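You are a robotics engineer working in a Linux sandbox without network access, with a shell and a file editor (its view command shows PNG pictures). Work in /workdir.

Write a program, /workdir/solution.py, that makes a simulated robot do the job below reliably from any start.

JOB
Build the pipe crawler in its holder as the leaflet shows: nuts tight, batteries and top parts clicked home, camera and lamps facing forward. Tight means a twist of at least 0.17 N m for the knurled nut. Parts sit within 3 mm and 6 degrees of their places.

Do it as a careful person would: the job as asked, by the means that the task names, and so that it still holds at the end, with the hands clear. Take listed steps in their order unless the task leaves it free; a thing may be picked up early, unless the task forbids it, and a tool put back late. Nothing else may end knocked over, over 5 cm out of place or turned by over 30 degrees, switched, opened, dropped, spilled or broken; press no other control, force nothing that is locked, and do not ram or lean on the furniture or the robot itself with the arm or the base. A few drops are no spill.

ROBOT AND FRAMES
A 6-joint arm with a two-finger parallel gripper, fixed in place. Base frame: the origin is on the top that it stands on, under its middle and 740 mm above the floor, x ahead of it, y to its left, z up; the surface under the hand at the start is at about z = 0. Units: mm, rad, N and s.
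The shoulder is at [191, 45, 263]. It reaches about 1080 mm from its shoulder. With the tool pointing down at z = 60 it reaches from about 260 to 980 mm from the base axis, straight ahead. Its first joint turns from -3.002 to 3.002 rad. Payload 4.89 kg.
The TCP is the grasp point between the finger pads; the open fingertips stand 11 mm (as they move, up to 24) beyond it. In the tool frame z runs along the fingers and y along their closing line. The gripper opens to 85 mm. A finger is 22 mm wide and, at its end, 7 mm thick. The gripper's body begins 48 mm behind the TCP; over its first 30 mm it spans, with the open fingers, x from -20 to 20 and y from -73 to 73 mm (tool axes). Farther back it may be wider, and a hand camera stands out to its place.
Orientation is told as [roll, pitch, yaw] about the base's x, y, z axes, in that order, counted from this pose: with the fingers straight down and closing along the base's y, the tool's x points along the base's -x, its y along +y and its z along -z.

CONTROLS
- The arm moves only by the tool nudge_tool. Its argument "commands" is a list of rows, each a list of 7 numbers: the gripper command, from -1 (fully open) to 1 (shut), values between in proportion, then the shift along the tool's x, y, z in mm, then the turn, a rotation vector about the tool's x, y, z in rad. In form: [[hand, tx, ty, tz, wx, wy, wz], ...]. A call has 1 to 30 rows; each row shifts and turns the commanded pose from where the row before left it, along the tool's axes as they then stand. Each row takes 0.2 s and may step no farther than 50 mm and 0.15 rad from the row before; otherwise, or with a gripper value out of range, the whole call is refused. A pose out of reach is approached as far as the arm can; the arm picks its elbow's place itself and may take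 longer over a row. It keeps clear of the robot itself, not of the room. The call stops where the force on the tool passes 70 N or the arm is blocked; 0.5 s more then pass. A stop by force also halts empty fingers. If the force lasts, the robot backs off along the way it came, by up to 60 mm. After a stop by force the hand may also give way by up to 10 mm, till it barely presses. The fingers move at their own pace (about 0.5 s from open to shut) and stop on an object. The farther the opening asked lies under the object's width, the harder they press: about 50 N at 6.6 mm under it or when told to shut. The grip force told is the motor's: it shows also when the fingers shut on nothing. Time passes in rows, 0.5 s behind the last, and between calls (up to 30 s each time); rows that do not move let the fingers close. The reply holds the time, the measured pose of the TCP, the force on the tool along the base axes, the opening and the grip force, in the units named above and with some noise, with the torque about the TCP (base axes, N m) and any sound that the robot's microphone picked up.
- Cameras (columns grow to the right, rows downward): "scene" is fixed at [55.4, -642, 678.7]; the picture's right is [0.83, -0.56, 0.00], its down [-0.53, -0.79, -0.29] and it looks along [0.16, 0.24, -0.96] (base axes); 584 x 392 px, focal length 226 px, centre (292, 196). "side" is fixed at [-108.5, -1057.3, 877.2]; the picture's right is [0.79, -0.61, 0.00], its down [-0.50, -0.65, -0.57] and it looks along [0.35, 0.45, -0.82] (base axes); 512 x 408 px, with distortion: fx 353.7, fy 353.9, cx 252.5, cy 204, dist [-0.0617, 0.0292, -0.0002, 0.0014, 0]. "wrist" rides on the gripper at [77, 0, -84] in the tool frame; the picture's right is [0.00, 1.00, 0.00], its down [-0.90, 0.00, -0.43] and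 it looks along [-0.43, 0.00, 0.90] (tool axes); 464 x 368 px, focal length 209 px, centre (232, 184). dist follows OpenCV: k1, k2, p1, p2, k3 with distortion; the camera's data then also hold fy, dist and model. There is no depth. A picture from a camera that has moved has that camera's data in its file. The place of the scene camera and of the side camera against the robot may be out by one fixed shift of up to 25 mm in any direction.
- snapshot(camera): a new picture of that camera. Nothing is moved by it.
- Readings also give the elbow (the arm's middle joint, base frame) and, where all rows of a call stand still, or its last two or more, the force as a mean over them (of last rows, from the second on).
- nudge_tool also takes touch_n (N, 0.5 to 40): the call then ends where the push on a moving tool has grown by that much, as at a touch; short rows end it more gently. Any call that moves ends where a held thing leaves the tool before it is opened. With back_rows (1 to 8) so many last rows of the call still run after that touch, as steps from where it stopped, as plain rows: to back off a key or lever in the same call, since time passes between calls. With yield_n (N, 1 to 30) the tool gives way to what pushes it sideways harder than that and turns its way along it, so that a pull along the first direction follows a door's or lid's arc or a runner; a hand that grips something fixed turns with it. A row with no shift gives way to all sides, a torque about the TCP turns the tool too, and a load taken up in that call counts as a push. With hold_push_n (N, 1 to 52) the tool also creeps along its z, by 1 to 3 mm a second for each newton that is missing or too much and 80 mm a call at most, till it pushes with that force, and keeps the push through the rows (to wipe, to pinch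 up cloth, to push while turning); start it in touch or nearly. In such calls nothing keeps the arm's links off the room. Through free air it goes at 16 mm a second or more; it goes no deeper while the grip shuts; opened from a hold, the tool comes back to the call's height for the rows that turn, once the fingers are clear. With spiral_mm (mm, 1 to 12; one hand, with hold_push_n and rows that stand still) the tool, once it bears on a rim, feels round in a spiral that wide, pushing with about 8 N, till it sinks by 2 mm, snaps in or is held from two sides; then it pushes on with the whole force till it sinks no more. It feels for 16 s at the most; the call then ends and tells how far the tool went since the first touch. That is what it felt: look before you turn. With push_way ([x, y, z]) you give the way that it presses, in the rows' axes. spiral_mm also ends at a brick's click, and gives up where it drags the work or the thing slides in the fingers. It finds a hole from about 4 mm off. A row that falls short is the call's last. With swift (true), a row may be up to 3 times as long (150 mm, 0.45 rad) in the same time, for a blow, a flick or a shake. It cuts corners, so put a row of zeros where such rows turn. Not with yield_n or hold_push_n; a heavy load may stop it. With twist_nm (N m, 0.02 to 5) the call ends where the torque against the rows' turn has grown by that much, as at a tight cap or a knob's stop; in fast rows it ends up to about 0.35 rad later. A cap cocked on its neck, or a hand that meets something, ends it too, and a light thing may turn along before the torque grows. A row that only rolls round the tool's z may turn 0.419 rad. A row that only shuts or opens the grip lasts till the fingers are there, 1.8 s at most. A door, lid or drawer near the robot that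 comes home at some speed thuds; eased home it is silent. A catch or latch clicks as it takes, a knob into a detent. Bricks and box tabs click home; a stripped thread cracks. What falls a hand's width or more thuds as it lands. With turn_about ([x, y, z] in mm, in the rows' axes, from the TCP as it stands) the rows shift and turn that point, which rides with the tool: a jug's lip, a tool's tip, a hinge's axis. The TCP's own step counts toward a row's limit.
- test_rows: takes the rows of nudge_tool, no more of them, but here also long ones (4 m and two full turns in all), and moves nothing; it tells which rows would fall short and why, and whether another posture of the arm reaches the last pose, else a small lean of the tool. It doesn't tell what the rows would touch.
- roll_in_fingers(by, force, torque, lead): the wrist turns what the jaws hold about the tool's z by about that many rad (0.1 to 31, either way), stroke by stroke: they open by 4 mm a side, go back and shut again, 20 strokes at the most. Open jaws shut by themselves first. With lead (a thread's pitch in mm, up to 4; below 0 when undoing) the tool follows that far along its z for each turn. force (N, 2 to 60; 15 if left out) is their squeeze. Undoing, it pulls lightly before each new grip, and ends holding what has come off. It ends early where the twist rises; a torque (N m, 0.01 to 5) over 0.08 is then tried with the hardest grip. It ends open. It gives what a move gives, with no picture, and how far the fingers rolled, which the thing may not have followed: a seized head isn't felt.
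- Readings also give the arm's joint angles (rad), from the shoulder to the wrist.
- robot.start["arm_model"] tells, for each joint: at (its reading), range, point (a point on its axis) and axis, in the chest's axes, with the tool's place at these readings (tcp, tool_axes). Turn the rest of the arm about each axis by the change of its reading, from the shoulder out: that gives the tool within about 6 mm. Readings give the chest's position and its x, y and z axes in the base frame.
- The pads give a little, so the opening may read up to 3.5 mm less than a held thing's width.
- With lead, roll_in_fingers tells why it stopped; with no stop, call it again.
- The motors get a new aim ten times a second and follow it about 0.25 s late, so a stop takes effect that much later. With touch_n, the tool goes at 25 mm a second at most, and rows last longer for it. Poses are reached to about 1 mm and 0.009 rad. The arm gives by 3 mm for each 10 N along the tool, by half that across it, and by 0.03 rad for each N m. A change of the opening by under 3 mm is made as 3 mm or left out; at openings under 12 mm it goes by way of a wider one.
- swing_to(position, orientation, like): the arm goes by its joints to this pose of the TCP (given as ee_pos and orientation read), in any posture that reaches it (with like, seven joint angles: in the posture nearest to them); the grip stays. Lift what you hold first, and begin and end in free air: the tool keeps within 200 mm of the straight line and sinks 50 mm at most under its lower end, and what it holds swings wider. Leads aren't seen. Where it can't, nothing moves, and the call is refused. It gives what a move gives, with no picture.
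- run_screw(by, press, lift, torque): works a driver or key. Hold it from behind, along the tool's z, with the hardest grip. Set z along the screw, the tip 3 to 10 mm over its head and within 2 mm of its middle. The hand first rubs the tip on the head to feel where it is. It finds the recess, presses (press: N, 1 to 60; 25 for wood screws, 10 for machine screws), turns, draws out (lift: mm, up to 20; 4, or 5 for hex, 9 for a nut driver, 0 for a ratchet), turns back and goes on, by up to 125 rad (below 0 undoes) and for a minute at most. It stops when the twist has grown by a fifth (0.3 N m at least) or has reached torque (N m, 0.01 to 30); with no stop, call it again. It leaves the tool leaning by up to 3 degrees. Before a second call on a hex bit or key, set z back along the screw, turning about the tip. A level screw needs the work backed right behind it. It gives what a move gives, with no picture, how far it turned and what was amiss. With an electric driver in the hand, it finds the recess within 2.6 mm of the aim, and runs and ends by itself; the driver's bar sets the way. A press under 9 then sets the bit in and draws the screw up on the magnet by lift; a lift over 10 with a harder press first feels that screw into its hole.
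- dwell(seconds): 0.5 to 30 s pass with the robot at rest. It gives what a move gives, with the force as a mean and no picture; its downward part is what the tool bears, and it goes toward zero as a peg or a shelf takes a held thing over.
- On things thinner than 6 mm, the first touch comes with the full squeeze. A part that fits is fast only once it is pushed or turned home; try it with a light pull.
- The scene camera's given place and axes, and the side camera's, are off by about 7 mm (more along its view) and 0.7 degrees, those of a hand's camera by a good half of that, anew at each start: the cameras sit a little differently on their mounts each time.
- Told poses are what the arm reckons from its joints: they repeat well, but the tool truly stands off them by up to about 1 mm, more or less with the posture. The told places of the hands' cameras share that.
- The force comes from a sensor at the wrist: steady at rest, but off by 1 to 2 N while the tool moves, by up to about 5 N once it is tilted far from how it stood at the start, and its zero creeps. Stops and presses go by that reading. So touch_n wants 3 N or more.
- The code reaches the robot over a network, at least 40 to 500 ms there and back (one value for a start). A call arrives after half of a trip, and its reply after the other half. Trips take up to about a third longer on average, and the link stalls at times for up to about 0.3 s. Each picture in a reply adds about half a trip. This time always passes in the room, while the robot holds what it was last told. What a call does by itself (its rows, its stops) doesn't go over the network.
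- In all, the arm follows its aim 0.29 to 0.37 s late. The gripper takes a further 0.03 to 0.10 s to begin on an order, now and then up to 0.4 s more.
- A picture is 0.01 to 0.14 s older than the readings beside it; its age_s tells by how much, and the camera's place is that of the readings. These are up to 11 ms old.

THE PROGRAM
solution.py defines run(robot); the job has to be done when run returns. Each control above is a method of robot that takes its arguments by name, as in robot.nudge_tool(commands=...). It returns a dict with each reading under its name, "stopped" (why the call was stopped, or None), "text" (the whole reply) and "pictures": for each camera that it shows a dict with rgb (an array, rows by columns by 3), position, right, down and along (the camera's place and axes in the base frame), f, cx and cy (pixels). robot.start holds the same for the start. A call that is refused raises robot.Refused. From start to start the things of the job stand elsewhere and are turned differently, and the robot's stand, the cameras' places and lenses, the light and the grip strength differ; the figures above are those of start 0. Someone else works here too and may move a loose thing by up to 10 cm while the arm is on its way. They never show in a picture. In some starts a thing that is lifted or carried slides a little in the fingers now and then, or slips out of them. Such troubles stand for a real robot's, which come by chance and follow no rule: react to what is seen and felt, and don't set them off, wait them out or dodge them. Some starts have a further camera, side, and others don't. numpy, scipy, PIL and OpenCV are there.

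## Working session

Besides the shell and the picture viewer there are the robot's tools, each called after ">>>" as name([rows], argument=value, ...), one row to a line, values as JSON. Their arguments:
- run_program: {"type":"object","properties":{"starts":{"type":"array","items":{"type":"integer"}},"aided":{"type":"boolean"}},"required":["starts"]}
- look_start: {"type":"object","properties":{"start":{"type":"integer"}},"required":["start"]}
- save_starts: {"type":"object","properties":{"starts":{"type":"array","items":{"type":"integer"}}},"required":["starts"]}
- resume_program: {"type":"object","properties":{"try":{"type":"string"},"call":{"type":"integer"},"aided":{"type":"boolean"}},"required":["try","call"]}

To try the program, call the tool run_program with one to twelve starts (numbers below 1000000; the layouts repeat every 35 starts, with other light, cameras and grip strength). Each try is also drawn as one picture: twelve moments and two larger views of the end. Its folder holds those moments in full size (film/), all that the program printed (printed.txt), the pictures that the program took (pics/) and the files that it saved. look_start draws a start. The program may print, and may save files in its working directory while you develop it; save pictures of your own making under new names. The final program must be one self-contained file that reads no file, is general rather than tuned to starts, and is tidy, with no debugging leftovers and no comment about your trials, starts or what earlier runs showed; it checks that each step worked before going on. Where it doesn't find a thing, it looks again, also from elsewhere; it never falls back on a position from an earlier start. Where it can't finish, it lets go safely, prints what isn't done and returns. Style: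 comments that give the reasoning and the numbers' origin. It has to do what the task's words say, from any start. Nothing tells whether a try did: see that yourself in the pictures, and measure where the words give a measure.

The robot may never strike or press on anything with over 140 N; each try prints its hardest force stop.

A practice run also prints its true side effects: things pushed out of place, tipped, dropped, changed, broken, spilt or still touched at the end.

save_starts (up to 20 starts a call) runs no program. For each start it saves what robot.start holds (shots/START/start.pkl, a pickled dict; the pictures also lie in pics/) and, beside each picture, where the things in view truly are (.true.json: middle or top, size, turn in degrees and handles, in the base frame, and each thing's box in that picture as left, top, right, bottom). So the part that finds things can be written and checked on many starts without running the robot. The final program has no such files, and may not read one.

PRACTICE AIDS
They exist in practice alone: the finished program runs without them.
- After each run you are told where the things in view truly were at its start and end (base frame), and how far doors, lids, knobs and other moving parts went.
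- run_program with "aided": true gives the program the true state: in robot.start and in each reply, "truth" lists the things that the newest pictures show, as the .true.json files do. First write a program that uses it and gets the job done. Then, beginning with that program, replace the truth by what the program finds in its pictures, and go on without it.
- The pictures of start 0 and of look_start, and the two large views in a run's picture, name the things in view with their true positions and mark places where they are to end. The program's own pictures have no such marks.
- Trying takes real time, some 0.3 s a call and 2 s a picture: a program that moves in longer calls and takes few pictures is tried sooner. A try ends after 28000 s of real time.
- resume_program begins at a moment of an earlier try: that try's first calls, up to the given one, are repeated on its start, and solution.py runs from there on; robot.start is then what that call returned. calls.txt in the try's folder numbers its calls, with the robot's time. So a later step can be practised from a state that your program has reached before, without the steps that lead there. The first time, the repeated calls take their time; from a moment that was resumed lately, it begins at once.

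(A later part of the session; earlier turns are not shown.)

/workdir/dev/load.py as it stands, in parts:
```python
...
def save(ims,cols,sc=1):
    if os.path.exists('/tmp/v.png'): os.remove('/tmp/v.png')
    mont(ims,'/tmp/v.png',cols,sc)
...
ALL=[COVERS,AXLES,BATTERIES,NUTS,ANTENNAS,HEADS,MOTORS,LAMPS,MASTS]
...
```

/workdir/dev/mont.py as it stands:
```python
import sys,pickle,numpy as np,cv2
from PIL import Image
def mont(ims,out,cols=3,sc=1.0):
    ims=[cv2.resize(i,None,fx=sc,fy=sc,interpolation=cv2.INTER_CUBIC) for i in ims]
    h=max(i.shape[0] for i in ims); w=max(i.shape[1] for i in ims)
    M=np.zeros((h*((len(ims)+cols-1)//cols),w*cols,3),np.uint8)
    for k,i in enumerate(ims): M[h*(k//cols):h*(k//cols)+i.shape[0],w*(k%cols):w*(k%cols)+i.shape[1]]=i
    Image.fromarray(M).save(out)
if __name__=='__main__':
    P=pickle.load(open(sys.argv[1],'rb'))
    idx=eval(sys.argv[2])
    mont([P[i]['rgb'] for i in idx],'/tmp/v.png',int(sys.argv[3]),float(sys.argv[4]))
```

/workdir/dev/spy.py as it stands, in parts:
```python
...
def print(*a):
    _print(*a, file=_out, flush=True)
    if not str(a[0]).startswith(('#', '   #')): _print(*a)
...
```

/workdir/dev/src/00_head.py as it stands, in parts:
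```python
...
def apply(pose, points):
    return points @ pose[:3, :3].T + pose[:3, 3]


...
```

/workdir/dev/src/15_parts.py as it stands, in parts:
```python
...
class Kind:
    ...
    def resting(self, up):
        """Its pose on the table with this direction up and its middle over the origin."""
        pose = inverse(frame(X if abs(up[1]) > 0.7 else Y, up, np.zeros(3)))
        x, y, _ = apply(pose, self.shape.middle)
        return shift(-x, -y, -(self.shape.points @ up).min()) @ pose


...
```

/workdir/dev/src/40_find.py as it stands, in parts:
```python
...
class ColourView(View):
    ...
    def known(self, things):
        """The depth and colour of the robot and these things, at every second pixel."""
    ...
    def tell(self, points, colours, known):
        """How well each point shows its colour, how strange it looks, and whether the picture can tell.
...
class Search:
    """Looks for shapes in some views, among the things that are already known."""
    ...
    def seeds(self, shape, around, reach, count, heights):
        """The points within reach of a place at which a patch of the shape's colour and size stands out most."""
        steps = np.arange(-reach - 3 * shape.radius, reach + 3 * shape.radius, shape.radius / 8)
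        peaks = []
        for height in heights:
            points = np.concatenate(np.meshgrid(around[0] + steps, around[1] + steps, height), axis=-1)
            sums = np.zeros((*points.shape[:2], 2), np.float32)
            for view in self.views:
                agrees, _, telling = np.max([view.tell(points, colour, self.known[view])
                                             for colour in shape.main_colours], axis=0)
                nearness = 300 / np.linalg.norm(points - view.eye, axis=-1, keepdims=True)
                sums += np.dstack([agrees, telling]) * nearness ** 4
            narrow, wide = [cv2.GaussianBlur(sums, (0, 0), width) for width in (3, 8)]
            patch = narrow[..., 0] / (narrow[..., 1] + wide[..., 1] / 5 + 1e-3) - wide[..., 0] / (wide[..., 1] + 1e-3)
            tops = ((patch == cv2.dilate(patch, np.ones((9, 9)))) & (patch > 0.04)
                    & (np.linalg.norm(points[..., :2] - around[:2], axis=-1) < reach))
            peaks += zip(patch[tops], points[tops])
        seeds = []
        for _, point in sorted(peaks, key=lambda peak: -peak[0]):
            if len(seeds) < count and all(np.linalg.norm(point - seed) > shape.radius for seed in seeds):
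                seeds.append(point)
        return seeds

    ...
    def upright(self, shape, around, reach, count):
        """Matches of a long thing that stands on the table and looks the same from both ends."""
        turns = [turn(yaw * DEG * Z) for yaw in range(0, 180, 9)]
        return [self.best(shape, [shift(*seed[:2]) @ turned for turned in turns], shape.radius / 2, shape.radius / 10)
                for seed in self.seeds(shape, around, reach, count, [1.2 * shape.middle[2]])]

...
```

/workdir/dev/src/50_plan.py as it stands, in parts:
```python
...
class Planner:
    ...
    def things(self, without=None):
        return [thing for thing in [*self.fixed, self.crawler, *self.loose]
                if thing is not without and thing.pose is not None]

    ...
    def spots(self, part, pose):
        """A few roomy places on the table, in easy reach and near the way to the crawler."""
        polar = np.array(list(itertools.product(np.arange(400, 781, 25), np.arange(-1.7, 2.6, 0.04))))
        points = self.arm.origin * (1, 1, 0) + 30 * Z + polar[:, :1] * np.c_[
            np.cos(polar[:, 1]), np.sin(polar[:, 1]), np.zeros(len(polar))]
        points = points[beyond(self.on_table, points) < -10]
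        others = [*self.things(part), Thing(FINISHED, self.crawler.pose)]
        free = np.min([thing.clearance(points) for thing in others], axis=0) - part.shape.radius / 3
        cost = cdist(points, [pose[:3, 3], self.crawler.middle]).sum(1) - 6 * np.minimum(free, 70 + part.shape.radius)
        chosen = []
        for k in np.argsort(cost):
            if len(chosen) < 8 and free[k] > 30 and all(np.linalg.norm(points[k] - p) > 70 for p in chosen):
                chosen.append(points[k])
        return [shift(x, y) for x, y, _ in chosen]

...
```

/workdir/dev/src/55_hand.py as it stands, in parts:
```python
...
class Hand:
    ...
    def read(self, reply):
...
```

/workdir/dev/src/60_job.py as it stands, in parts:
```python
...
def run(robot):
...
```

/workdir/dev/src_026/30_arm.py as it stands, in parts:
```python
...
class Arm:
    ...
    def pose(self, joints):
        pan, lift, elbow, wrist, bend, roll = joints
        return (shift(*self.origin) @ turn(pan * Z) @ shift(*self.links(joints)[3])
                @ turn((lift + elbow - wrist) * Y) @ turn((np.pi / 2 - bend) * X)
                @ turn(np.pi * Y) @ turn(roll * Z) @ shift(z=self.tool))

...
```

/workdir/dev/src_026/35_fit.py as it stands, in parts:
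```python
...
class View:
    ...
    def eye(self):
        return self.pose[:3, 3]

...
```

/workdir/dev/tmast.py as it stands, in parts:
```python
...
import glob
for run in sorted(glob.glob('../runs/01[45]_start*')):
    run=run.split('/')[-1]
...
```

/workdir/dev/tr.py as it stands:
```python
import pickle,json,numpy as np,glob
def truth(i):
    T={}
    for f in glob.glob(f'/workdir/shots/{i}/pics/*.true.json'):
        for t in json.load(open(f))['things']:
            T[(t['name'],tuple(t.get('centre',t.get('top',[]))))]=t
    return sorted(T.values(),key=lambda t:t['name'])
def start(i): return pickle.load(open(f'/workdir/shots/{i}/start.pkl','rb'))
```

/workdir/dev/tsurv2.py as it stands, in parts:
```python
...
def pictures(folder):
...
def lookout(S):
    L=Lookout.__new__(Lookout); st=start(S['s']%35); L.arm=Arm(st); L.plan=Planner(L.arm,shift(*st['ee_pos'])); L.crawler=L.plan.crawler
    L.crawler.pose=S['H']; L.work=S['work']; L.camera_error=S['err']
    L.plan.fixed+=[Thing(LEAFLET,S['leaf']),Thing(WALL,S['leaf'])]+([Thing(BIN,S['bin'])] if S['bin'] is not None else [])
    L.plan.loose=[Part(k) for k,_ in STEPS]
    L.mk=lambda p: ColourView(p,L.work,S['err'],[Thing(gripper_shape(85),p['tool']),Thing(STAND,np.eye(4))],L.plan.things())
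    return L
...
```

View /tmp/v.png

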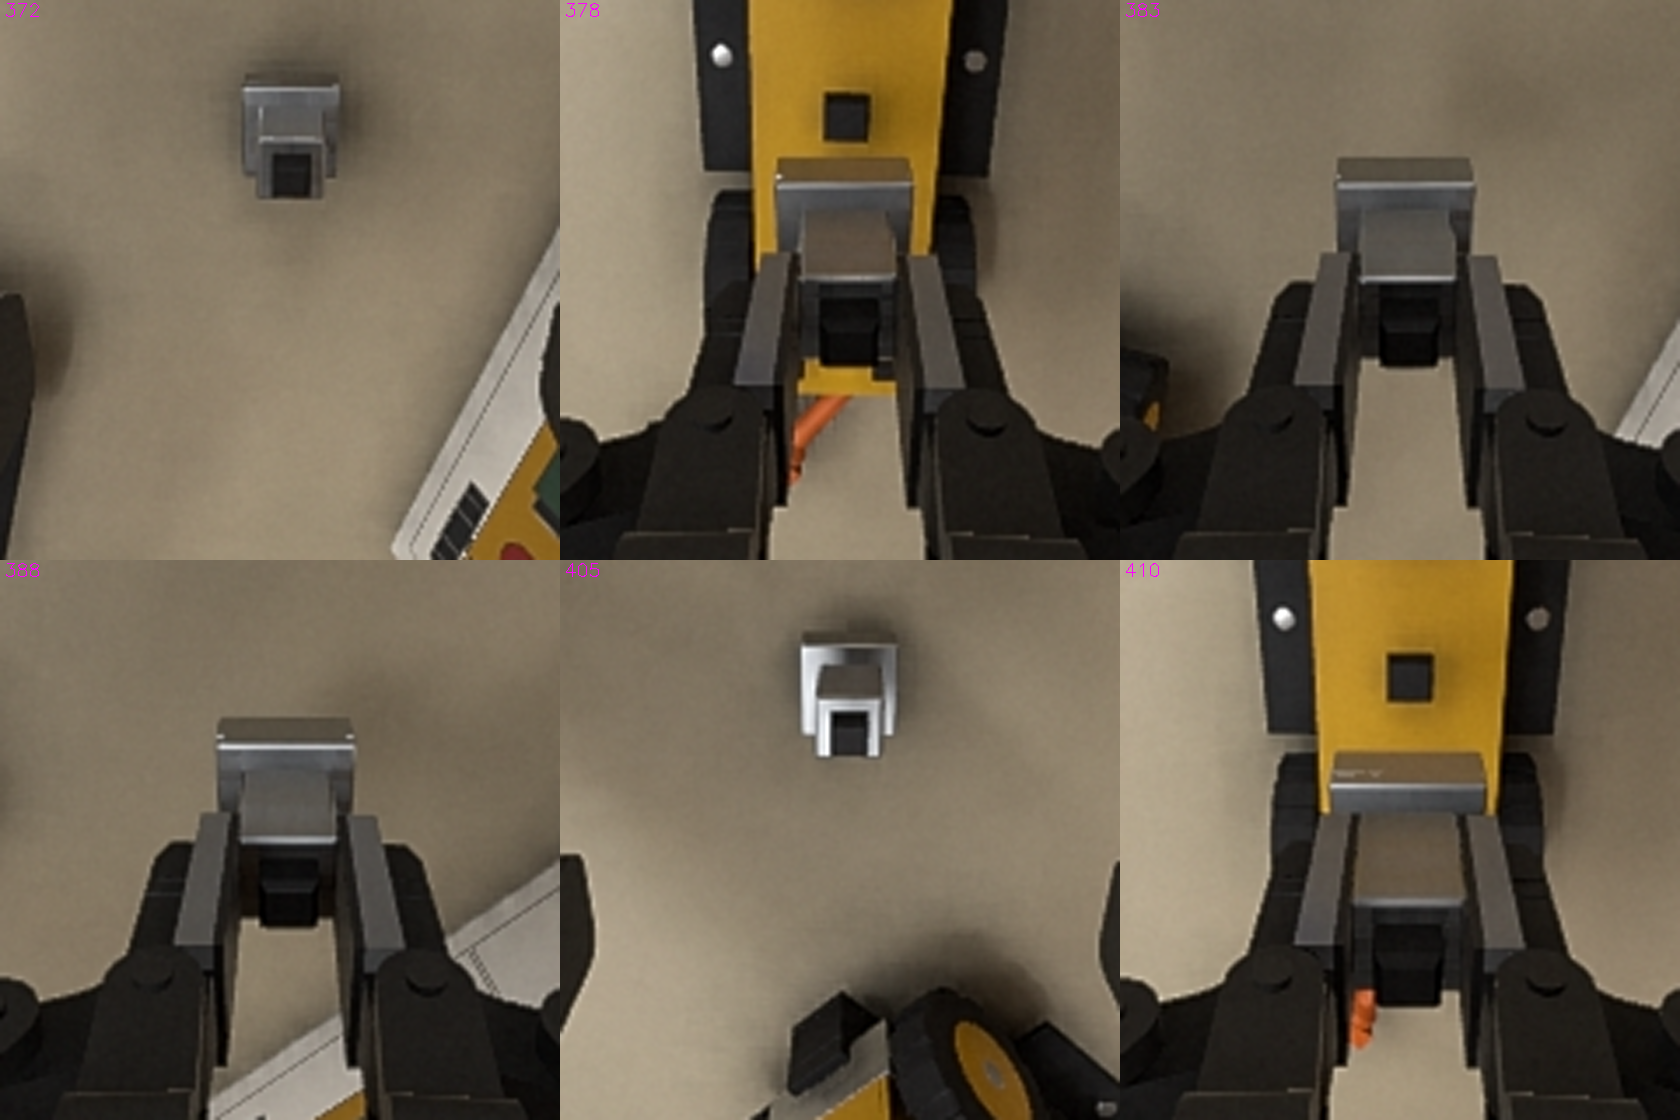

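```bash
cd /workdir/dev; rm -rf src_030; cp -r src src_030; cat > tseeds.py <<'EOF'
import sys; ARGS=sys.argv[1:]; sys.argv=sys.argv[:1]
exec(open('/workdir/dev/tsurv2.py').read())
def peaks_of(self, shape, around, reach, height):
    steps = np.arange(-reach - 3 * shape.radius, reach + 3 * shape.radius, shape.radius / 8)
    points = np.concatenate(np.meshgrid(around[0] + steps, around[1] + steps, height), axis=-1)
    sums = np.zeros((*points.shape[:2], 3), np.float32)
    for view in self.views:
        told = np.max([view.tell(points, colour, self.known[view]) for colour in shape.main_colours], axis=0)
        nearness = 300 / np.linalg.norm(points - view.eye, axis=-1, keepdims=True)
        sums += np.dstack(told) * nearness ** 4
    narrow, wide = [cv2.GaussianBlur(sums, (0, 0), width) for width in (3, 8)]
    patch = narrow[..., 0] / (narrow[..., 2] + wide[..., 2] / 5 + 1e-3) - wide[..., 0] / (wide[..., 2] + 1e-3)
    tops = ((patch == cv2.dilate(patch, np.ones((9, 9)))) & (patch > 0.04) & (np.linalg.norm(points[..., :2] - around[:2], axis=-1) < reach))
    return np.c_[points[tops], patch[tops], (wide[...,1]/(wide[...,2]+1e-3))[tops], (wide[...,0]/(wide[...,2]+1e-3))[tops], wide[...,2][tops]]
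def one(S):
    L=lookout(S); out=[]
    for k,sweep in enumerate(S['sweeps']):
        se=Search([L.mk(p) for p in sweep],L.plan.things())
        for kind in ALL:
            h=1.3 * apply(kind.resting(kind.ups[0]), kind.shape.middle)[2]
            out.append((S['s'],k,kind.name,kind.shape.radius,peaks_of(se,kind.shape,L.work,650,h),np.array([t['centre'] for t in S['T'] if KINDS.get(t['name']) is kind])))
    return out
import multiprocessing as mp
D=pickle.load(open('surveys.pkl','rb'))
with mp.Pool() as pool: R=sum(pool.map(one,D),[])
pickle.dump(R,open('peaks.pkl','wb'))
EOF
time OMP_NUM_THREADS=1 timeout 570 python3 tseeds.py; ./py <<'EOF'
import pickle,numpy as np,collections
R=pickle.load(open('peaks.pkl','rb'))
def ranks(score):
    res=collections.defaultdict(list)
    for s,k,name,rad,P,T in R:
        seeds=[]
        for p in P[np.argsort(-score(P))]:
            if all(np.linalg.norm(p[:3]-q)>rad for q in seeds): seeds.append(p[:3])
            if len(seeds)>25: break
        for t in T:
            r=next((i for i,q in enumerate(seeds) if np.linalg.norm(q[:2]-t[:2])<0.95*rad),99)
            res[name].append((r-len(T)+1,s,k))
    return res
for label,f in [('now',lambda P:P[:,3]),('*bench',lambda P:P[:,3]*(1-P[:,4])),('*bench2',lambda P:P[:,3]*(1-P[:,4])**2),('*(1-strange+own)',lambda P:P[:,3]*np.clip(1-P[:,4]+P[:,5],0,1)),('*bench*cover',lambda P:P[:,3]*(1-P[:,4])*P[:,6]/(P[:,6]+0.3))]:
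    res=ranks(f); print(label)
    for n,v in res.items():
        r=np.array([x[0] for x in v]); print('   ',n,len(r),'>0:',(r>0).sum(),'>3:',(r>3).sum(),[x for x in v if x[0]>3][:8])
EOF
```

```text
now
    cover 50 >0: 0 >3: 0 []
    wheel axle 100 >0: 96 >3: 16 [(5, 400, 0), (6, 400, 0), (4, 400, 1), (4, 403, 0), (5, 404, 0), (4, 405, 0), (5, 405, 0), (4, 412, 0)]
    battery pack 100 >0: 0 >3: 0 []
    knurled nut 100 >0: 3 >3: 0 []
    antenna 50 >0: 0 >3: 0 []
    camera head 50 >0: 0 >3: 0 []
    gear motor 50 >0: 27 >3: 2 [(5, 408, 0), (4, 421, 0)]
    head lamp 100 >0: 41 >3: 3 [(4, 406, 1), (6, 418, 1), (8, 433, 0)]
    camera mast 50 >0: 3 >3: 0 []
*bench
    cover 50 >0: 0 >3: 0 []
    wheel axle 100 >0: 85 >3: 10 [(4, 400, 0), (5, 400, 0), (4, 400, 1), (4, 403, 0), (5, 405, 0), (4, 405, 0), (4, 412, 0), (4, 416, 0)]
    battery pack 100 >0: 0 >3: 0 []
    knurled nut 100 >0: 7 >3: 0 []
    antenna 50 >0: 0 >3: 0 []
    camera head 50 >0: 0 >3: 0 []
    gear motor 50 >0: 38 >3: 4 [(4, 408, 0), (7, 421, 0), (4, 426, 0), (4, 426, 1)]
    head lamp 100 >0: 46 >3: 1 [(5, 433, 0)]
    camera mast 50 >0: 3 >3: 0 []
*bench2
    cover 50 >0: 0 >3: 0 []
    wheel axle 100 >0: 39 >3: 2 [(4, 416, 0), (4, 416, 1)]
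    battery pack 100 >0: 0 >3: 0 []
    knurled nut 100 >0: 13 >3: 0 []
    antenna 50 >0: 0 >3: 0 []
    camera head 50 >0: 0 >3: 0 []
    gear motor 50 >0: 46 >3: 6 [(4, 415, 0), (9, 421, 0), (4, 426, 0), (4, 426, 1), (4, 427, 1), (4, 435, 1)]
    head lamp 100 >0: 45 >3: 0 []
    camera mast 50 >0: 3 >3: 0 []
*(1-strange+own)
    cover 50 >0: 0 >3: 0 []
    wheel axle 100 >0: 96 >3: 12 [(5, 400, 0), (6, 400, 0), (4, 400, 1), (4, 403, 0), (5, 405, 0), (4, 405, 0), (4, 416, 0), (4, 416, 1)]
    battery pack 100 >0: 0 >3: 0 []
    knurled nut 100 >0: 3 >3: 0 []
    antenna 50 >0: 0 >3: 0 []
    camera head 50 >0: 0 >3: 0 []
    gear motor 50 >0: 27 >3: 2 [(5, 408, 0), (4, 421, 0)]
    head lamp 100 >0: 41 >3: 3 [(4, 406, 1), (6, 418, 1), (7, 433, 0)]
    camera mast 50 >0: 3 >3: 0 []
*bench*cover
    cover 50 >0: 0 >3: 0 []
    wheel axle 100 >0: 15 >3: 0 []
    battery pack 100 >0: 0 >3: 0 []
    knurled nut 100 >0: 0 >3: 0 []
    antenna 50 >0: 0 >3: 0 []
    camera head 50 >0: 0 >3: 0 []
    gear motor 50 >0: 37 >3: 1 [(5, 421, 0)]
    head lamp 100 >0: 3 >3: 0 []
    camera mast 50 >0: 3 >3: 0 []
real	1m43.672s
user	3m14.907s
sys	0m4.735s
```

```bash
cd /workdir/dev; cat > tseeds.py <<'EOF'
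import sys; ARGS=sys.argv[1:]; sys.argv=sys.argv[:1]
exec(open('/workdir/dev/tsurv2.py').read())
def base(n,w,c): return n[...,0]/(n[...,2]+w[...,2]/5+c)-w[...,0]/(w[...,2]+c)
def odd(w): return w[...,1]/(w[...,2]+1e-3)
def cov(w,k): return w[...,2]/(w[...,2]+w[...,2].max()/k)
VAR={'now':lambda n,w:1+0*odd(w),
     'cov20':lambda n,w:cov(w,20),'cov10':lambda n,w:cov(w,10),'cov5':lambda n,w:cov(w,5),
     'cov20 bench':lambda n,w:cov(w,20)*(1-odd(w)),'cov10 bench':lambda n,w:cov(w,10)*(1-odd(w)),'cov10 bench/2':lambda n,w:cov(w,10)*(1-odd(w)/2)}
def one(S):
    L=lookout(S); out=[]
    for k,sweep in enumerate(S['sweeps']):
        self=Search([L.mk(p) for p in sweep],L.plan.things())
        for kind in ALL:
            shape,around,reach=kind.shape,L.work,650
            height=1.3 * apply(kind.resting(kind.ups[0]), kind.shape.middle)[2]
            steps = np.arange(-reach - 3 * shape.radius, reach + 3 * shape.radius, shape.radius / 8)
            points = np.concatenate(np.meshgrid(around[0] + steps, around[1] + steps, height), axis=-1)
            sums = np.zeros((*points.shape[:2], 3), np.float32)
            for view in self.views:
                told = np.max([view.tell(points, colour, self.known[view]) for colour in shape.main_colours], axis=0)
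                sums += np.dstack(told) * (300 / np.linalg.norm(points - view.eye, axis=-1, keepdims=True)) ** 4
            n, w = [cv2.GaussianBlur(sums, (0, 0), width) for width in (3, 8)]
            patch=base(n,w,1e-3)
            tops = ((patch == cv2.dilate(patch, np.ones((9, 9)))) & (patch > 0.04) & (np.linalg.norm(points[..., :2] - around[:2], axis=-1) < reach))
            T=np.array([t['centre'] for t in S['T'] if KINDS.get(t['name']) is kind])
            for label,f in VAR.items():
                seeds=[]
                for p in points[tops][np.argsort(-(patch*f(n,w))[tops])]:
                    if all(np.linalg.norm(p-q)>shape.radius for q in seeds): seeds.append(p)
                    if len(seeds)>25: break
                for t in T: out.append((label,kind.name,next((i for i,q in enumerate(seeds) if np.linalg.norm(q[:2]-t[:2])<0.95*shape.radius),99)-len(T)+1,S['s'],k))
    return out
import multiprocessing as mp
D=pickle.load(open('surveys.pkl','rb'))
with mp.Pool() as pool: R=sum(pool.map(one,D),[])
for label in VAR:
    print(label)
    for kind in ALL:
        v=[x[2:] for x in R if x[:2]==(label,kind.name)]; r=np.array([x[0] for x in v])
        if r.max()>0: print('   ',kind.name,len(r),np.bincount(r.clip(0,9)),[x for x in v if x[0]>3][:6])
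EOF
time OMP_NUM_THREADS=1 timeout 570 python3 tseeds.py
```

```text
now
    wheel axle 100 [ 4 22 37 21 10  4  1  0  1] [(5, 400, 0), (6, 400, 0), (4, 400, 1), (4, 403, 0), (5, 404, 0), (4, 405, 0)]
    knurled nut 100 [97  3] []
    gear motor 50 [23 14  7  4  1  1] [(5, 408, 0), (4, 421, 0)]
    head lamp 100 [59 20  7 11  1  0  1  0  1] [(4, 406, 1), (6, 418, 1), (8, 433, 0)]
    camera mast 50 [47  3] []
cov20
    wheel axle 100 [19 34 20 21  4  1  1] [(4, 400, 0), (5, 400, 0), (4, 404, 0), (4, 421, 0), (4, 429, 0), (6, 435, 0)]
    gear motor 50 [26 10  8  6] []
    head lamp 100 [90  2  5  1  1  0  1] [(6, 418, 1), (4, 433, 0)]
    camera mast 50 [47  3] []
cov10
    wheel axle 100 [53 21 14  8  3  1] [(4, 400, 0), (4, 421, 0), (4, 429, 0), (5, 435, 0)]
    gear motor 50 [25 10  9  6] []
    head lamp 100 [93  4  1  0  1  1] [(5, 418, 1), (4, 433, 0)]
    camera mast 50 [47  3] []
cov5
    wheel axle 100 [82  9  8  1] []
    gear motor 50 [22 16  7  4  1] [(4, 415, 0)]
    head lamp 100 [92  5  1  0  2] [(4, 418, 1), (4, 433, 0)]
    camera mast 50 [46  4] []
cov20 bench
    wheel axle 100 [74 16  6  4] []
    gear motor 50 [12 14 11 12  0  0  1] [(6, 421, 0)]
    head lamp 100 [90  5  5] []
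    camera mast 50 [47  3] []
cov10 bench
    wheel axle 100 [85 10  5] []
    gear motor 50 [14 11 13 11  0  1] [(5, 421, 0)]
    head lamp 100 [97  0  3] []
    camera mast 50 [47  3] []
cov10 bench/2
    wheel axle 100 [76 14  7  3] []
    gear motor 50 [21 12 10  6  1] [(4, 421, 0)]
    head lamp 100 [96  1  1  1  1] [(4, 418, 1)]
    camera mast 50 [47  3] []
real	1m53.779s
user	3m23.665s
sys	0m4.742s
```

```bash
cd /workdir/dev; cat ed.py; cat thull.py; ./py <<'EOF'
import re
def sub(f,a,b):
    s=open(f).read(); assert s.count(a)==1,(f,a,s.count(a)); open(f,'w').write(s.replace(a,b))
sub('src/40_find.py','''        """The points within reach of a place at which a patch of the shape's colour and size stands out most."""
''','''        """The points within reach of a place at which a patch of the shape's colour and size stands out most.

        Things on the floor make such patches too, but they are seen only from afar, and with no bench round them.
        """
''')
sub('src/40_find.py','''            sums = np.zeros((*points.shape[:2], 2), np.float32)
            for view in self.views:
                agrees, _, telling = np.max([view.tell(points, colour, self.known[view])
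                                             for colour in shape.main_colours], axis=0)
                nearness = 300 / np.linalg.norm(points - view.eye, axis=-1, keepdims=True)
                sums += np.dstack([agrees, telling]) * nearness ** 4
            narrow, wide = [cv2.GaussianBlur(sums, (0, 0), width) for width in (3, 8)]
            patch = narrow[..., 0] / (narrow[..., 1] + wide[..., 1] / 5 + 1e-3) - wide[..., 0] / (wide[..., 1] + 1e-3)
            tops = ((patch == cv2.dilate(patch, np.ones((9, 9)))) & (patch > 0.04)
                    & (np.linalg.norm(points[..., :2] - around[:2], axis=-1) < reach))
            peaks += zip(patch[tops], points[tops])
''','''            sums = np.zeros((*points.shape[:2], 3), np.float32)
            for view in self.views:
                told = np.max([view.tell(points, colour, self.known[view]) for colour in shape.main_colours], axis=0)
                nearness = 300 / np.linalg.norm(points - view.eye, axis=-1, keepdims=True)
                sums += np.dstack(told) * nearness ** 4
            (filled, _, seen), (spilt, strange, seen_round) = [
                cv2.split(cv2.GaussianBlur(sums, (0, 0), width)) for width in (3, 8)]
            patch = filled / (seen + seen_round / 5 + 1e-3) - spilt / (seen_round + 1e-3)
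            trust = (seen_round - strange * self.on_bench) / (seen_round + seen_round.max() / 10 + 1e-3)
            tops = ((patch == cv2.dilate(patch, np.ones((9, 9)))) & (patch > 0.04)
                    & (np.linalg.norm(points[..., :2] - around[:2], axis=-1) < reach))
            peaks += zip((patch * trust)[tops], points[tops])
''')
sub('src/50_plan.py','''        chosen = []
        for k in np.argsort(cost):
            if len(chosen) < 8 and free[k] > 30 and all(np.linalg.norm(points[k] - p) > 70 for p in chosen):
''','''        chosen, doubtful = [], [pose[:3, 3] for pose in self.barred]     # something unseen may lie there
        for k in np.argsort(cost):
            if len(chosen) < 8 and free[k] > 30 and all(np.linalg.norm(points[k] - p) > 70 for p in chosen + doubtful):
'''.replace('[pose[:3, 3] for pose in self.barred]','[tool[:3, 3] for tool in self.barred]'))
EOF
awk 'length>120' src/*.py; (OMP_NUM_THREADS=1 python3 tsurv2.py bench > surv_after.txt 2>&1 &) ; sleep 560; cat surv_after.txt
```

```text
def sub(p,a,b):
    p='/workdir/dev/'+p; s=open(p).read(); assert a in s,(p,a); open(p,'w').write(s.replace(a,b))
def between(p,a,b,new):
    p='/workdir/dev/'+p; s=open(p).read(); i=s.index(a); j=s.index(b,i) if b else len(s); open(p,'w').write(s[:i]+new+s[j:])
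from load import *
for i in eval(sys.argv[1]):
    s=start(i); hand=Hand(type('R',(),{'start':s})); work=hand.pose[:3,3]*(1,1,0); t0=time.time()
    robot=[Thing(gripper_shape(85),hand.pose),Thing(STAND,np.eye(4))]
    h=[t for t in truth(i)+(truth(i%35) if 0 else []) if t['name']=='crawler hull']; H=truth_pose(h[0]) if h else None
    out=[]
    for cam in ('scene','wrist'):
        v=ColourView(s['pictures'][cam],work,robot=robot); S=Search([v],[])
        c=[(*S.best(HULL_IN_HOLDER,[shift(*seed)@turn(y*DEG*Z) for y in range(0,180,9)],shifts_within(60,12)),k) for k,seed in enumerate(S.seeds(HULL_IN_HOLDER,work,550,6,35))]
        c.sort(key=lambda e:-e[0])
        if not c: out.append('none'); continue
        if H is None and cam=='scene': H=c[0][1]; out.append('(no truth)')
        bad=[x for x in c if distance(x[1],H)>60]; good=[x for x in c if distance(x[1],H)<=60]
        out.append(f"{cam} "+(f"{good[0][0]:.2f} k{good[0][2]} d{distance(good[0][1],H):.0f} a{min(angle_between(good[0][1],H),np.pi-angle_between(good[0][1],H))/DEG:.0f}" if good else 'MISS')+f" false {bad[0][0] if bad else 0:.2f}")
    print(i,' | '.join(out),f'{time.time()-t0:.1f}s')
400 views [7, 7] [[]] cpu 38
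401 views [7] [[]] cpu 40
402 views [7] [[]] cpu 43
403 views [8, 8] [[]] cpu 41
404 views [7] [[]] cpu 44
405 views [8, 8] [[]] cpu 51
406 views [7, 7] [[]] cpu 47
407 views [8] [[]] cpu 50
408 views [7] [[]] cpu 43
409 views [7, 7] [['pack:None'], []] cpu 60
410 views [8] [[]] cpu 47
411 views [7, 7] [['pack:None'], []] cpu 52
412 views [8] [[]] cpu 57
413 views [7] [[]] cpu 47
414 views [7] [[]] cpu 44
415 views [8] [[]] cpu 55
416 views [7, 7] [[]] cpu 46
417 views [7] [[]] cpu 46
418 views [7, 7] [['mast:None'], []] cpu 56
419 views [7] [[]] cpu 55
```

```bash
cd /workdir/dev; while pgrep -f "tsurv2.py bench" >/dev/null; do sleep 5; done; tail -16 surv_after.txt; cat > thull2.py <<'EOF'
import sys,glob,pickle,importlib.util,numpy as np,multiprocessing as mp
from tr import truth,start
def module(files):
    ns={}; exec(''.join(open(f).read() for f in files),ns); return ns
M=[module(sorted(glob.glob(d+'/*.py'))) for d in ('src_030','src')]
def one(i):
    s=start(i); out=[]; res=[]
    for m in M:
        hand=m['Hand'](type('R',(),{'start':s})); work=hand.pose[:3,3]*(1,1,0)
        robot=[m['Thing'](m['gripper_shape'](85),hand.pose),m['Thing'](m['STAND'],np.eye(4))]
        v=m['ColourView'](s['pictures']['scene'],work,np.eye(4),robot,[robot[1]])
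        res.append([(k,g) for k,g in enumerate(m['Search']([v],[]).upright(m['HULL_IN_HOLDER'],work,550,6)) if g.score>0.35])
    h=[t for k in range(i%35,55,35) for t in truth(k) if t['name']=='crawler hull']
    for r in res:
        r.sort(key=lambda e:-e[1].score)
        out.append(' '.join(f"k{k}:{g.score:.2f}@"+(f"{np.linalg.norm(g.pose[:2,3]-h[0]['centre'][:2]):.0f}" if h else str(g.pose[:2,3].round())) for k,g in r[:2]) or 'NONE')
    return f"{i} "+'  ->  '.join(out)
with mp.Pool() as p:
    for l in p.imap(one,range(55)): print(l,flush=True)
EOF
```

```text
420 views [7] [[]] cpu 54
421 views [7] [[]] cpu 53
422 views [8, 8] [['pack:None'], []] cpu 53
423 views [7] [[]] cpu 58
424 views [7, 7] [[]] cpu 41
425 views [8] [[]] cpu 51
426 views [6, 6] [['axle:None'], []] cpu 49
427 views [7, 7] [[]] cpu 48
428 views [8] [[]] cpu 57
429 views [7] [[]] cpu 46
430 views [8] [[]] cpu 48
431 views [7] [[]] cpu 48
432 views [8] [[]] cpu 40
433 views [7, 7] [[]] cpu 59
434 views [7] [[]] cpu 54
435 views [7, 7] [[]] cpu 46
```

```bash
cd /workdir/dev; time OMP_NUM_THREADS=1 timeout 570 python3 thull2.py
```

```text
0 k0:0.73@17  ->  k0:0.73@17
1 k0:0.71@24  ->  k0:0.71@24
2 k0:0.75@3  ->  k0:0.75@3
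3 k0:0.69@24  ->  k0:0.69@24
4 k0:0.67@31  ->  k0:0.67@31
5 k0:0.73@23  ->  k0:0.73@23
6 k0:0.80@10 k2:0.35@386  ->  k0:0.80@10 k3:0.35@386
7 k0:0.69@20  ->  k0:0.69@20
8 k0:0.66@[610. -23.]  ->  k0:0.66@[610. -23.]
9 k0:0.72@18  ->  k0:0.72@18
10 k0:0.69@19 k1:0.36@451  ->  k0:0.69@19 k1:0.36@451
11 k0:0.77@22  ->  k0:0.77@22
12 k0:0.75@18  ->  k0:0.75@18
13 k0:0.64@33  ->  k0:0.64@33
14 k0:0.71@19  ->  k0:0.71@19
15 k0:0.67@10  ->  k0:0.67@10
16 k0:0.71@[ 585. -292.]  ->  k0:0.71@[ 585. -292.]
17 k0:0.63@14  ->  k0:0.63@14
18 k0:0.67@22  ->  k0:0.67@22
19 k0:0.70@34  ->  k0:0.70@34
20 k0:0.72@19  ->  k0:0.72@19
21 k0:0.76@17  ->  k0:0.76@17
22 k0:0.70@33  ->  k0:0.70@33
23 k0:0.63@19  ->  k0:0.63@19
24 k0:0.71@[ 549. -314.]  ->  k0:0.71@[ 549. -314.]
25 k0:0.73@25 k2:0.37@482  ->  k0:0.73@25 k1:0.37@482
26 k0:0.73@12  ->  k0:0.73@12
27 k1:0.69@15 k0:0.35@568  ->  k0:0.69@15 k1:0.35@568
28 k0:0.73@3  ->  k0:0.73@3
29 k0:0.73@[ 542. -235.]  ->  k0:0.73@[ 542. -235.]
30 k0:0.74@[ 646. -224.] k1:0.43@[616. 289.]  ->  k0:0.74@[ 646. -224.] k1:0.43@[616. 289.]
31 k0:0.70@[ 445. -461.]  ->  k0:0.70@[ 445. -461.]
32 k1:0.77@22  ->  k0:0.77@22
33 k0:0.77@22  ->  k0:0.77@22
34 k0:0.74@16  ->  k0:0.74@16
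35 k0:0.76@12  ->  k0:0.76@12
36 k0:0.70@5  ->  k0:0.70@5
37 k0:0.75@9  ->  k0:0.75@9
38 k0:0.64@14  ->  k0:0.64@14
39 k0:0.73@15  ->  k0:0.73@15
40 k0:0.71@16  ->  k0:0.71@16
41 k0:0.76@17  ->  k0:0.76@17
42 k0:0.67@35  ->  k0:0.67@35
43 k0:0.65@[614. -20.]  ->  k0:0.65@[614. -20.]
44 k0:0.72@20  ->  k0:0.72@20
45 k0:0.74@8 k2:0.37@465  ->  k0:0.74@8 k1:0.37@465
46 k0:0.74@15 k1:0.36@496  ->  k0:0.74@15 k2:0.36@496
47 k0:0.75@21  ->  k0:0.75@21
48 k0:0.74@28  ->  k0:0.74@28
49 k0:0.73@7 k2:0.36@480  ->  k0:0.73@7 k2:0.36@480
50 k0:0.65@42  ->  k0:0.65@42
51 k0:0.68@[ 601. -248.]  ->  k0:0.68@[ 601. -248.]
52 k0:0.65@27  ->  k0:0.65@27
53 k0:0.77@17  ->  k0:0.77@17
54 k0:0.76@22  ->  k0:0.76@22
real	1m27.389s
user	2m46.429s
sys	0m1.316s
```

```bash
cd /workdir/dev; grep -H "missed\|in the way\|not in its" ../runs/03[013]_start*/printed.txt | sed 's/..\/runs\///; s/\/printed.txt//'; ./py <<'EOF'
import sys; exec(open('tsurv2.py').read())
D={S['s']:S for S in pickle.load(open('surveys.pkl','rb'))}
ims=[]
for s in (414,420,426,431):
    folder=glob.glob(f'/workdir/runs/03[013]_start{s}')[0]; P=pictures(folder); last=D[s]['sweeps'][-1][-1]['n']
    for p in [p for p in P if p['n']>last][:5]:
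        im=p['rgb'].copy(); cv2.putText(im,f"{s} call {p['n']} {p['t']:.0f}s",(4,16),0,0.55,(255,0,255),1); ims.append(im)
    while len(ims)%5: ims.append(0*ims[0])
save(ims,5,0.75)
EOF
```

```text
030_start400:wheel axle: the fingers missed it
030_start401:battery pack: the fingers missed it
030_start405:wheel axle: something is in the way
030_start406:cover: something is in the way
030_start409:wheel axle: it is not in its seat
030_start410:cover: something is in the way
031_start413:head lamp: the fingers missed it
031_start414:wheel axle: the fingers missed it
031_start415:battery pack: the fingers missed it
031_start420:wheel axle: the fingers missed it
033_start426:wheel axle: the fingers missed it
033_start431:wheel axle: the fingers missed it
033_start432:camera mast: something is in the way over its seat
033_start433:knurled nut: something is in the way
```

View /tmp/v.png

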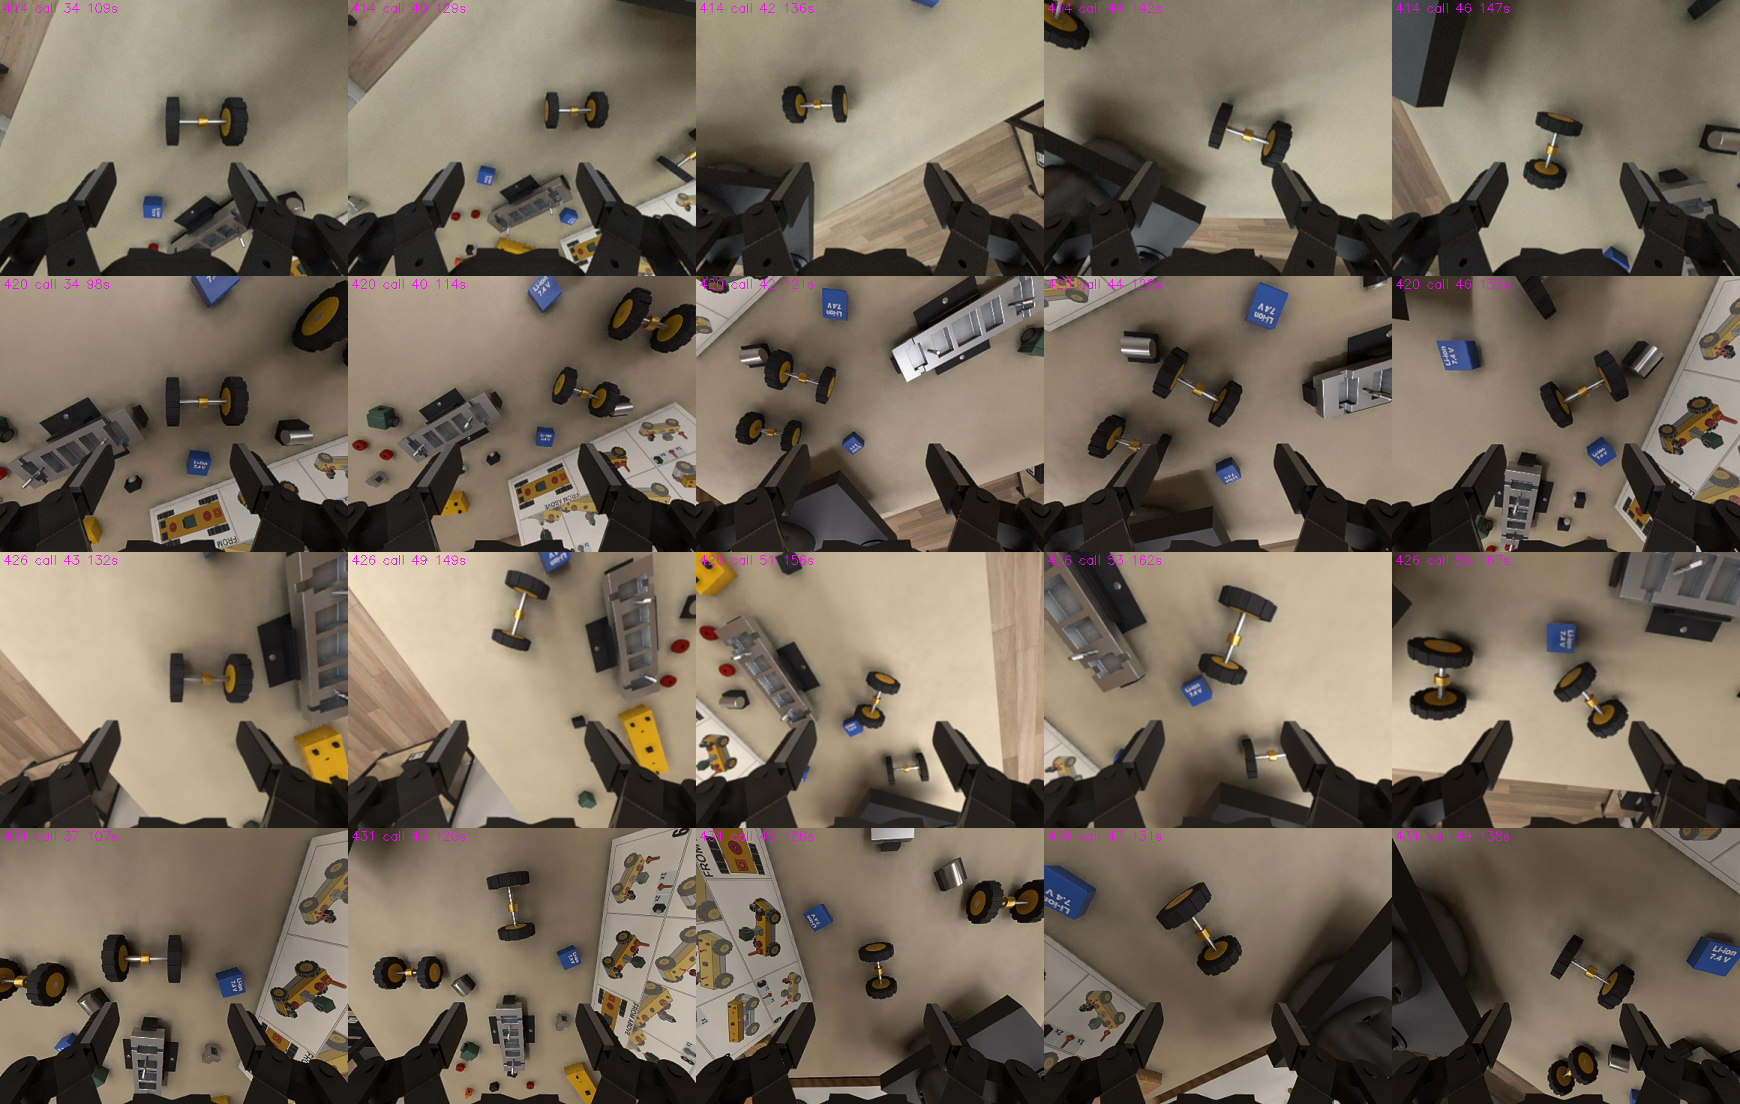

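```bash
cd /workdir/dev; awk 'NR>1 && $2-p>14 && $4=="nudge_tool"{printf "%s:%s(+%.0f) ", $1,$2,$2-p} {p=$2} END{print ""}' ../runs/031_start414/calls.txt; ./py <<'EOF'
from PIL import Image
import json,numpy as np,glob,cv2
from mont import mont
def shots(run):
    calls=[l.split() for l in open(f'/workdir/runs/{run}/calls.txt') if 'snapshot' in l]
    return {int(c[0]):f for c,f in zip(calls,sorted(glob.glob(f'/workdir/runs/{run}/pics/*_wrist.png'))[1:])}
def tile(run,n,f):
    im=np.array(Image.open(f).convert('RGB'))[120:290,147:317]
    im=cv2.resize(im,None,fx=2.1,fy=2.1,interpolation=cv2.INTER_CUBIC); cv2.putText(im,f'{run[-3:]} {n}',(4,16),0,0.6,(255,0,255),1); return im
ims=[]
a=shots('031_start417'); ims+=[tile('417',n,a[n]) for n in (341,346,358,374,379)]
b=shots('031_start414'); print(list(b)[-32:])
calls=[l.split() for l in open('/workdir/runs/031_start414/calls.txt')]
long=[int(c[0]) for p,c in zip(calls,calls[1:]) if c[3]=='nudge_tool' and float(c[1])-float(p[1])>14 and int(c[0])>420]; print(long)
k=[n for n in b if n<long[0]][-2:]+[n for n in b if n>long[0]][:8]
ims+=[tile('414',n,b[n]) for n in k]
mont(ims,'/tmp/v.png',5,1)
EOF
```

```text
33:108.6(+34) 268:1139.7(+23) 296:1233.7(+21) 303:1270.8(+22) 345:1428.0(+37) 455:1774.8(+18) 457:1793.8(+18) 
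[357, 362, 377, 382, 388, 393, 400, 405, 411, 416, 422, 427, 434, 436, 441, 447, 452, 464, 470, 472, 474, 477, 479, 481, 486, 492, 497, 503, 508, 515, 517, 519]
[455, 457]
```

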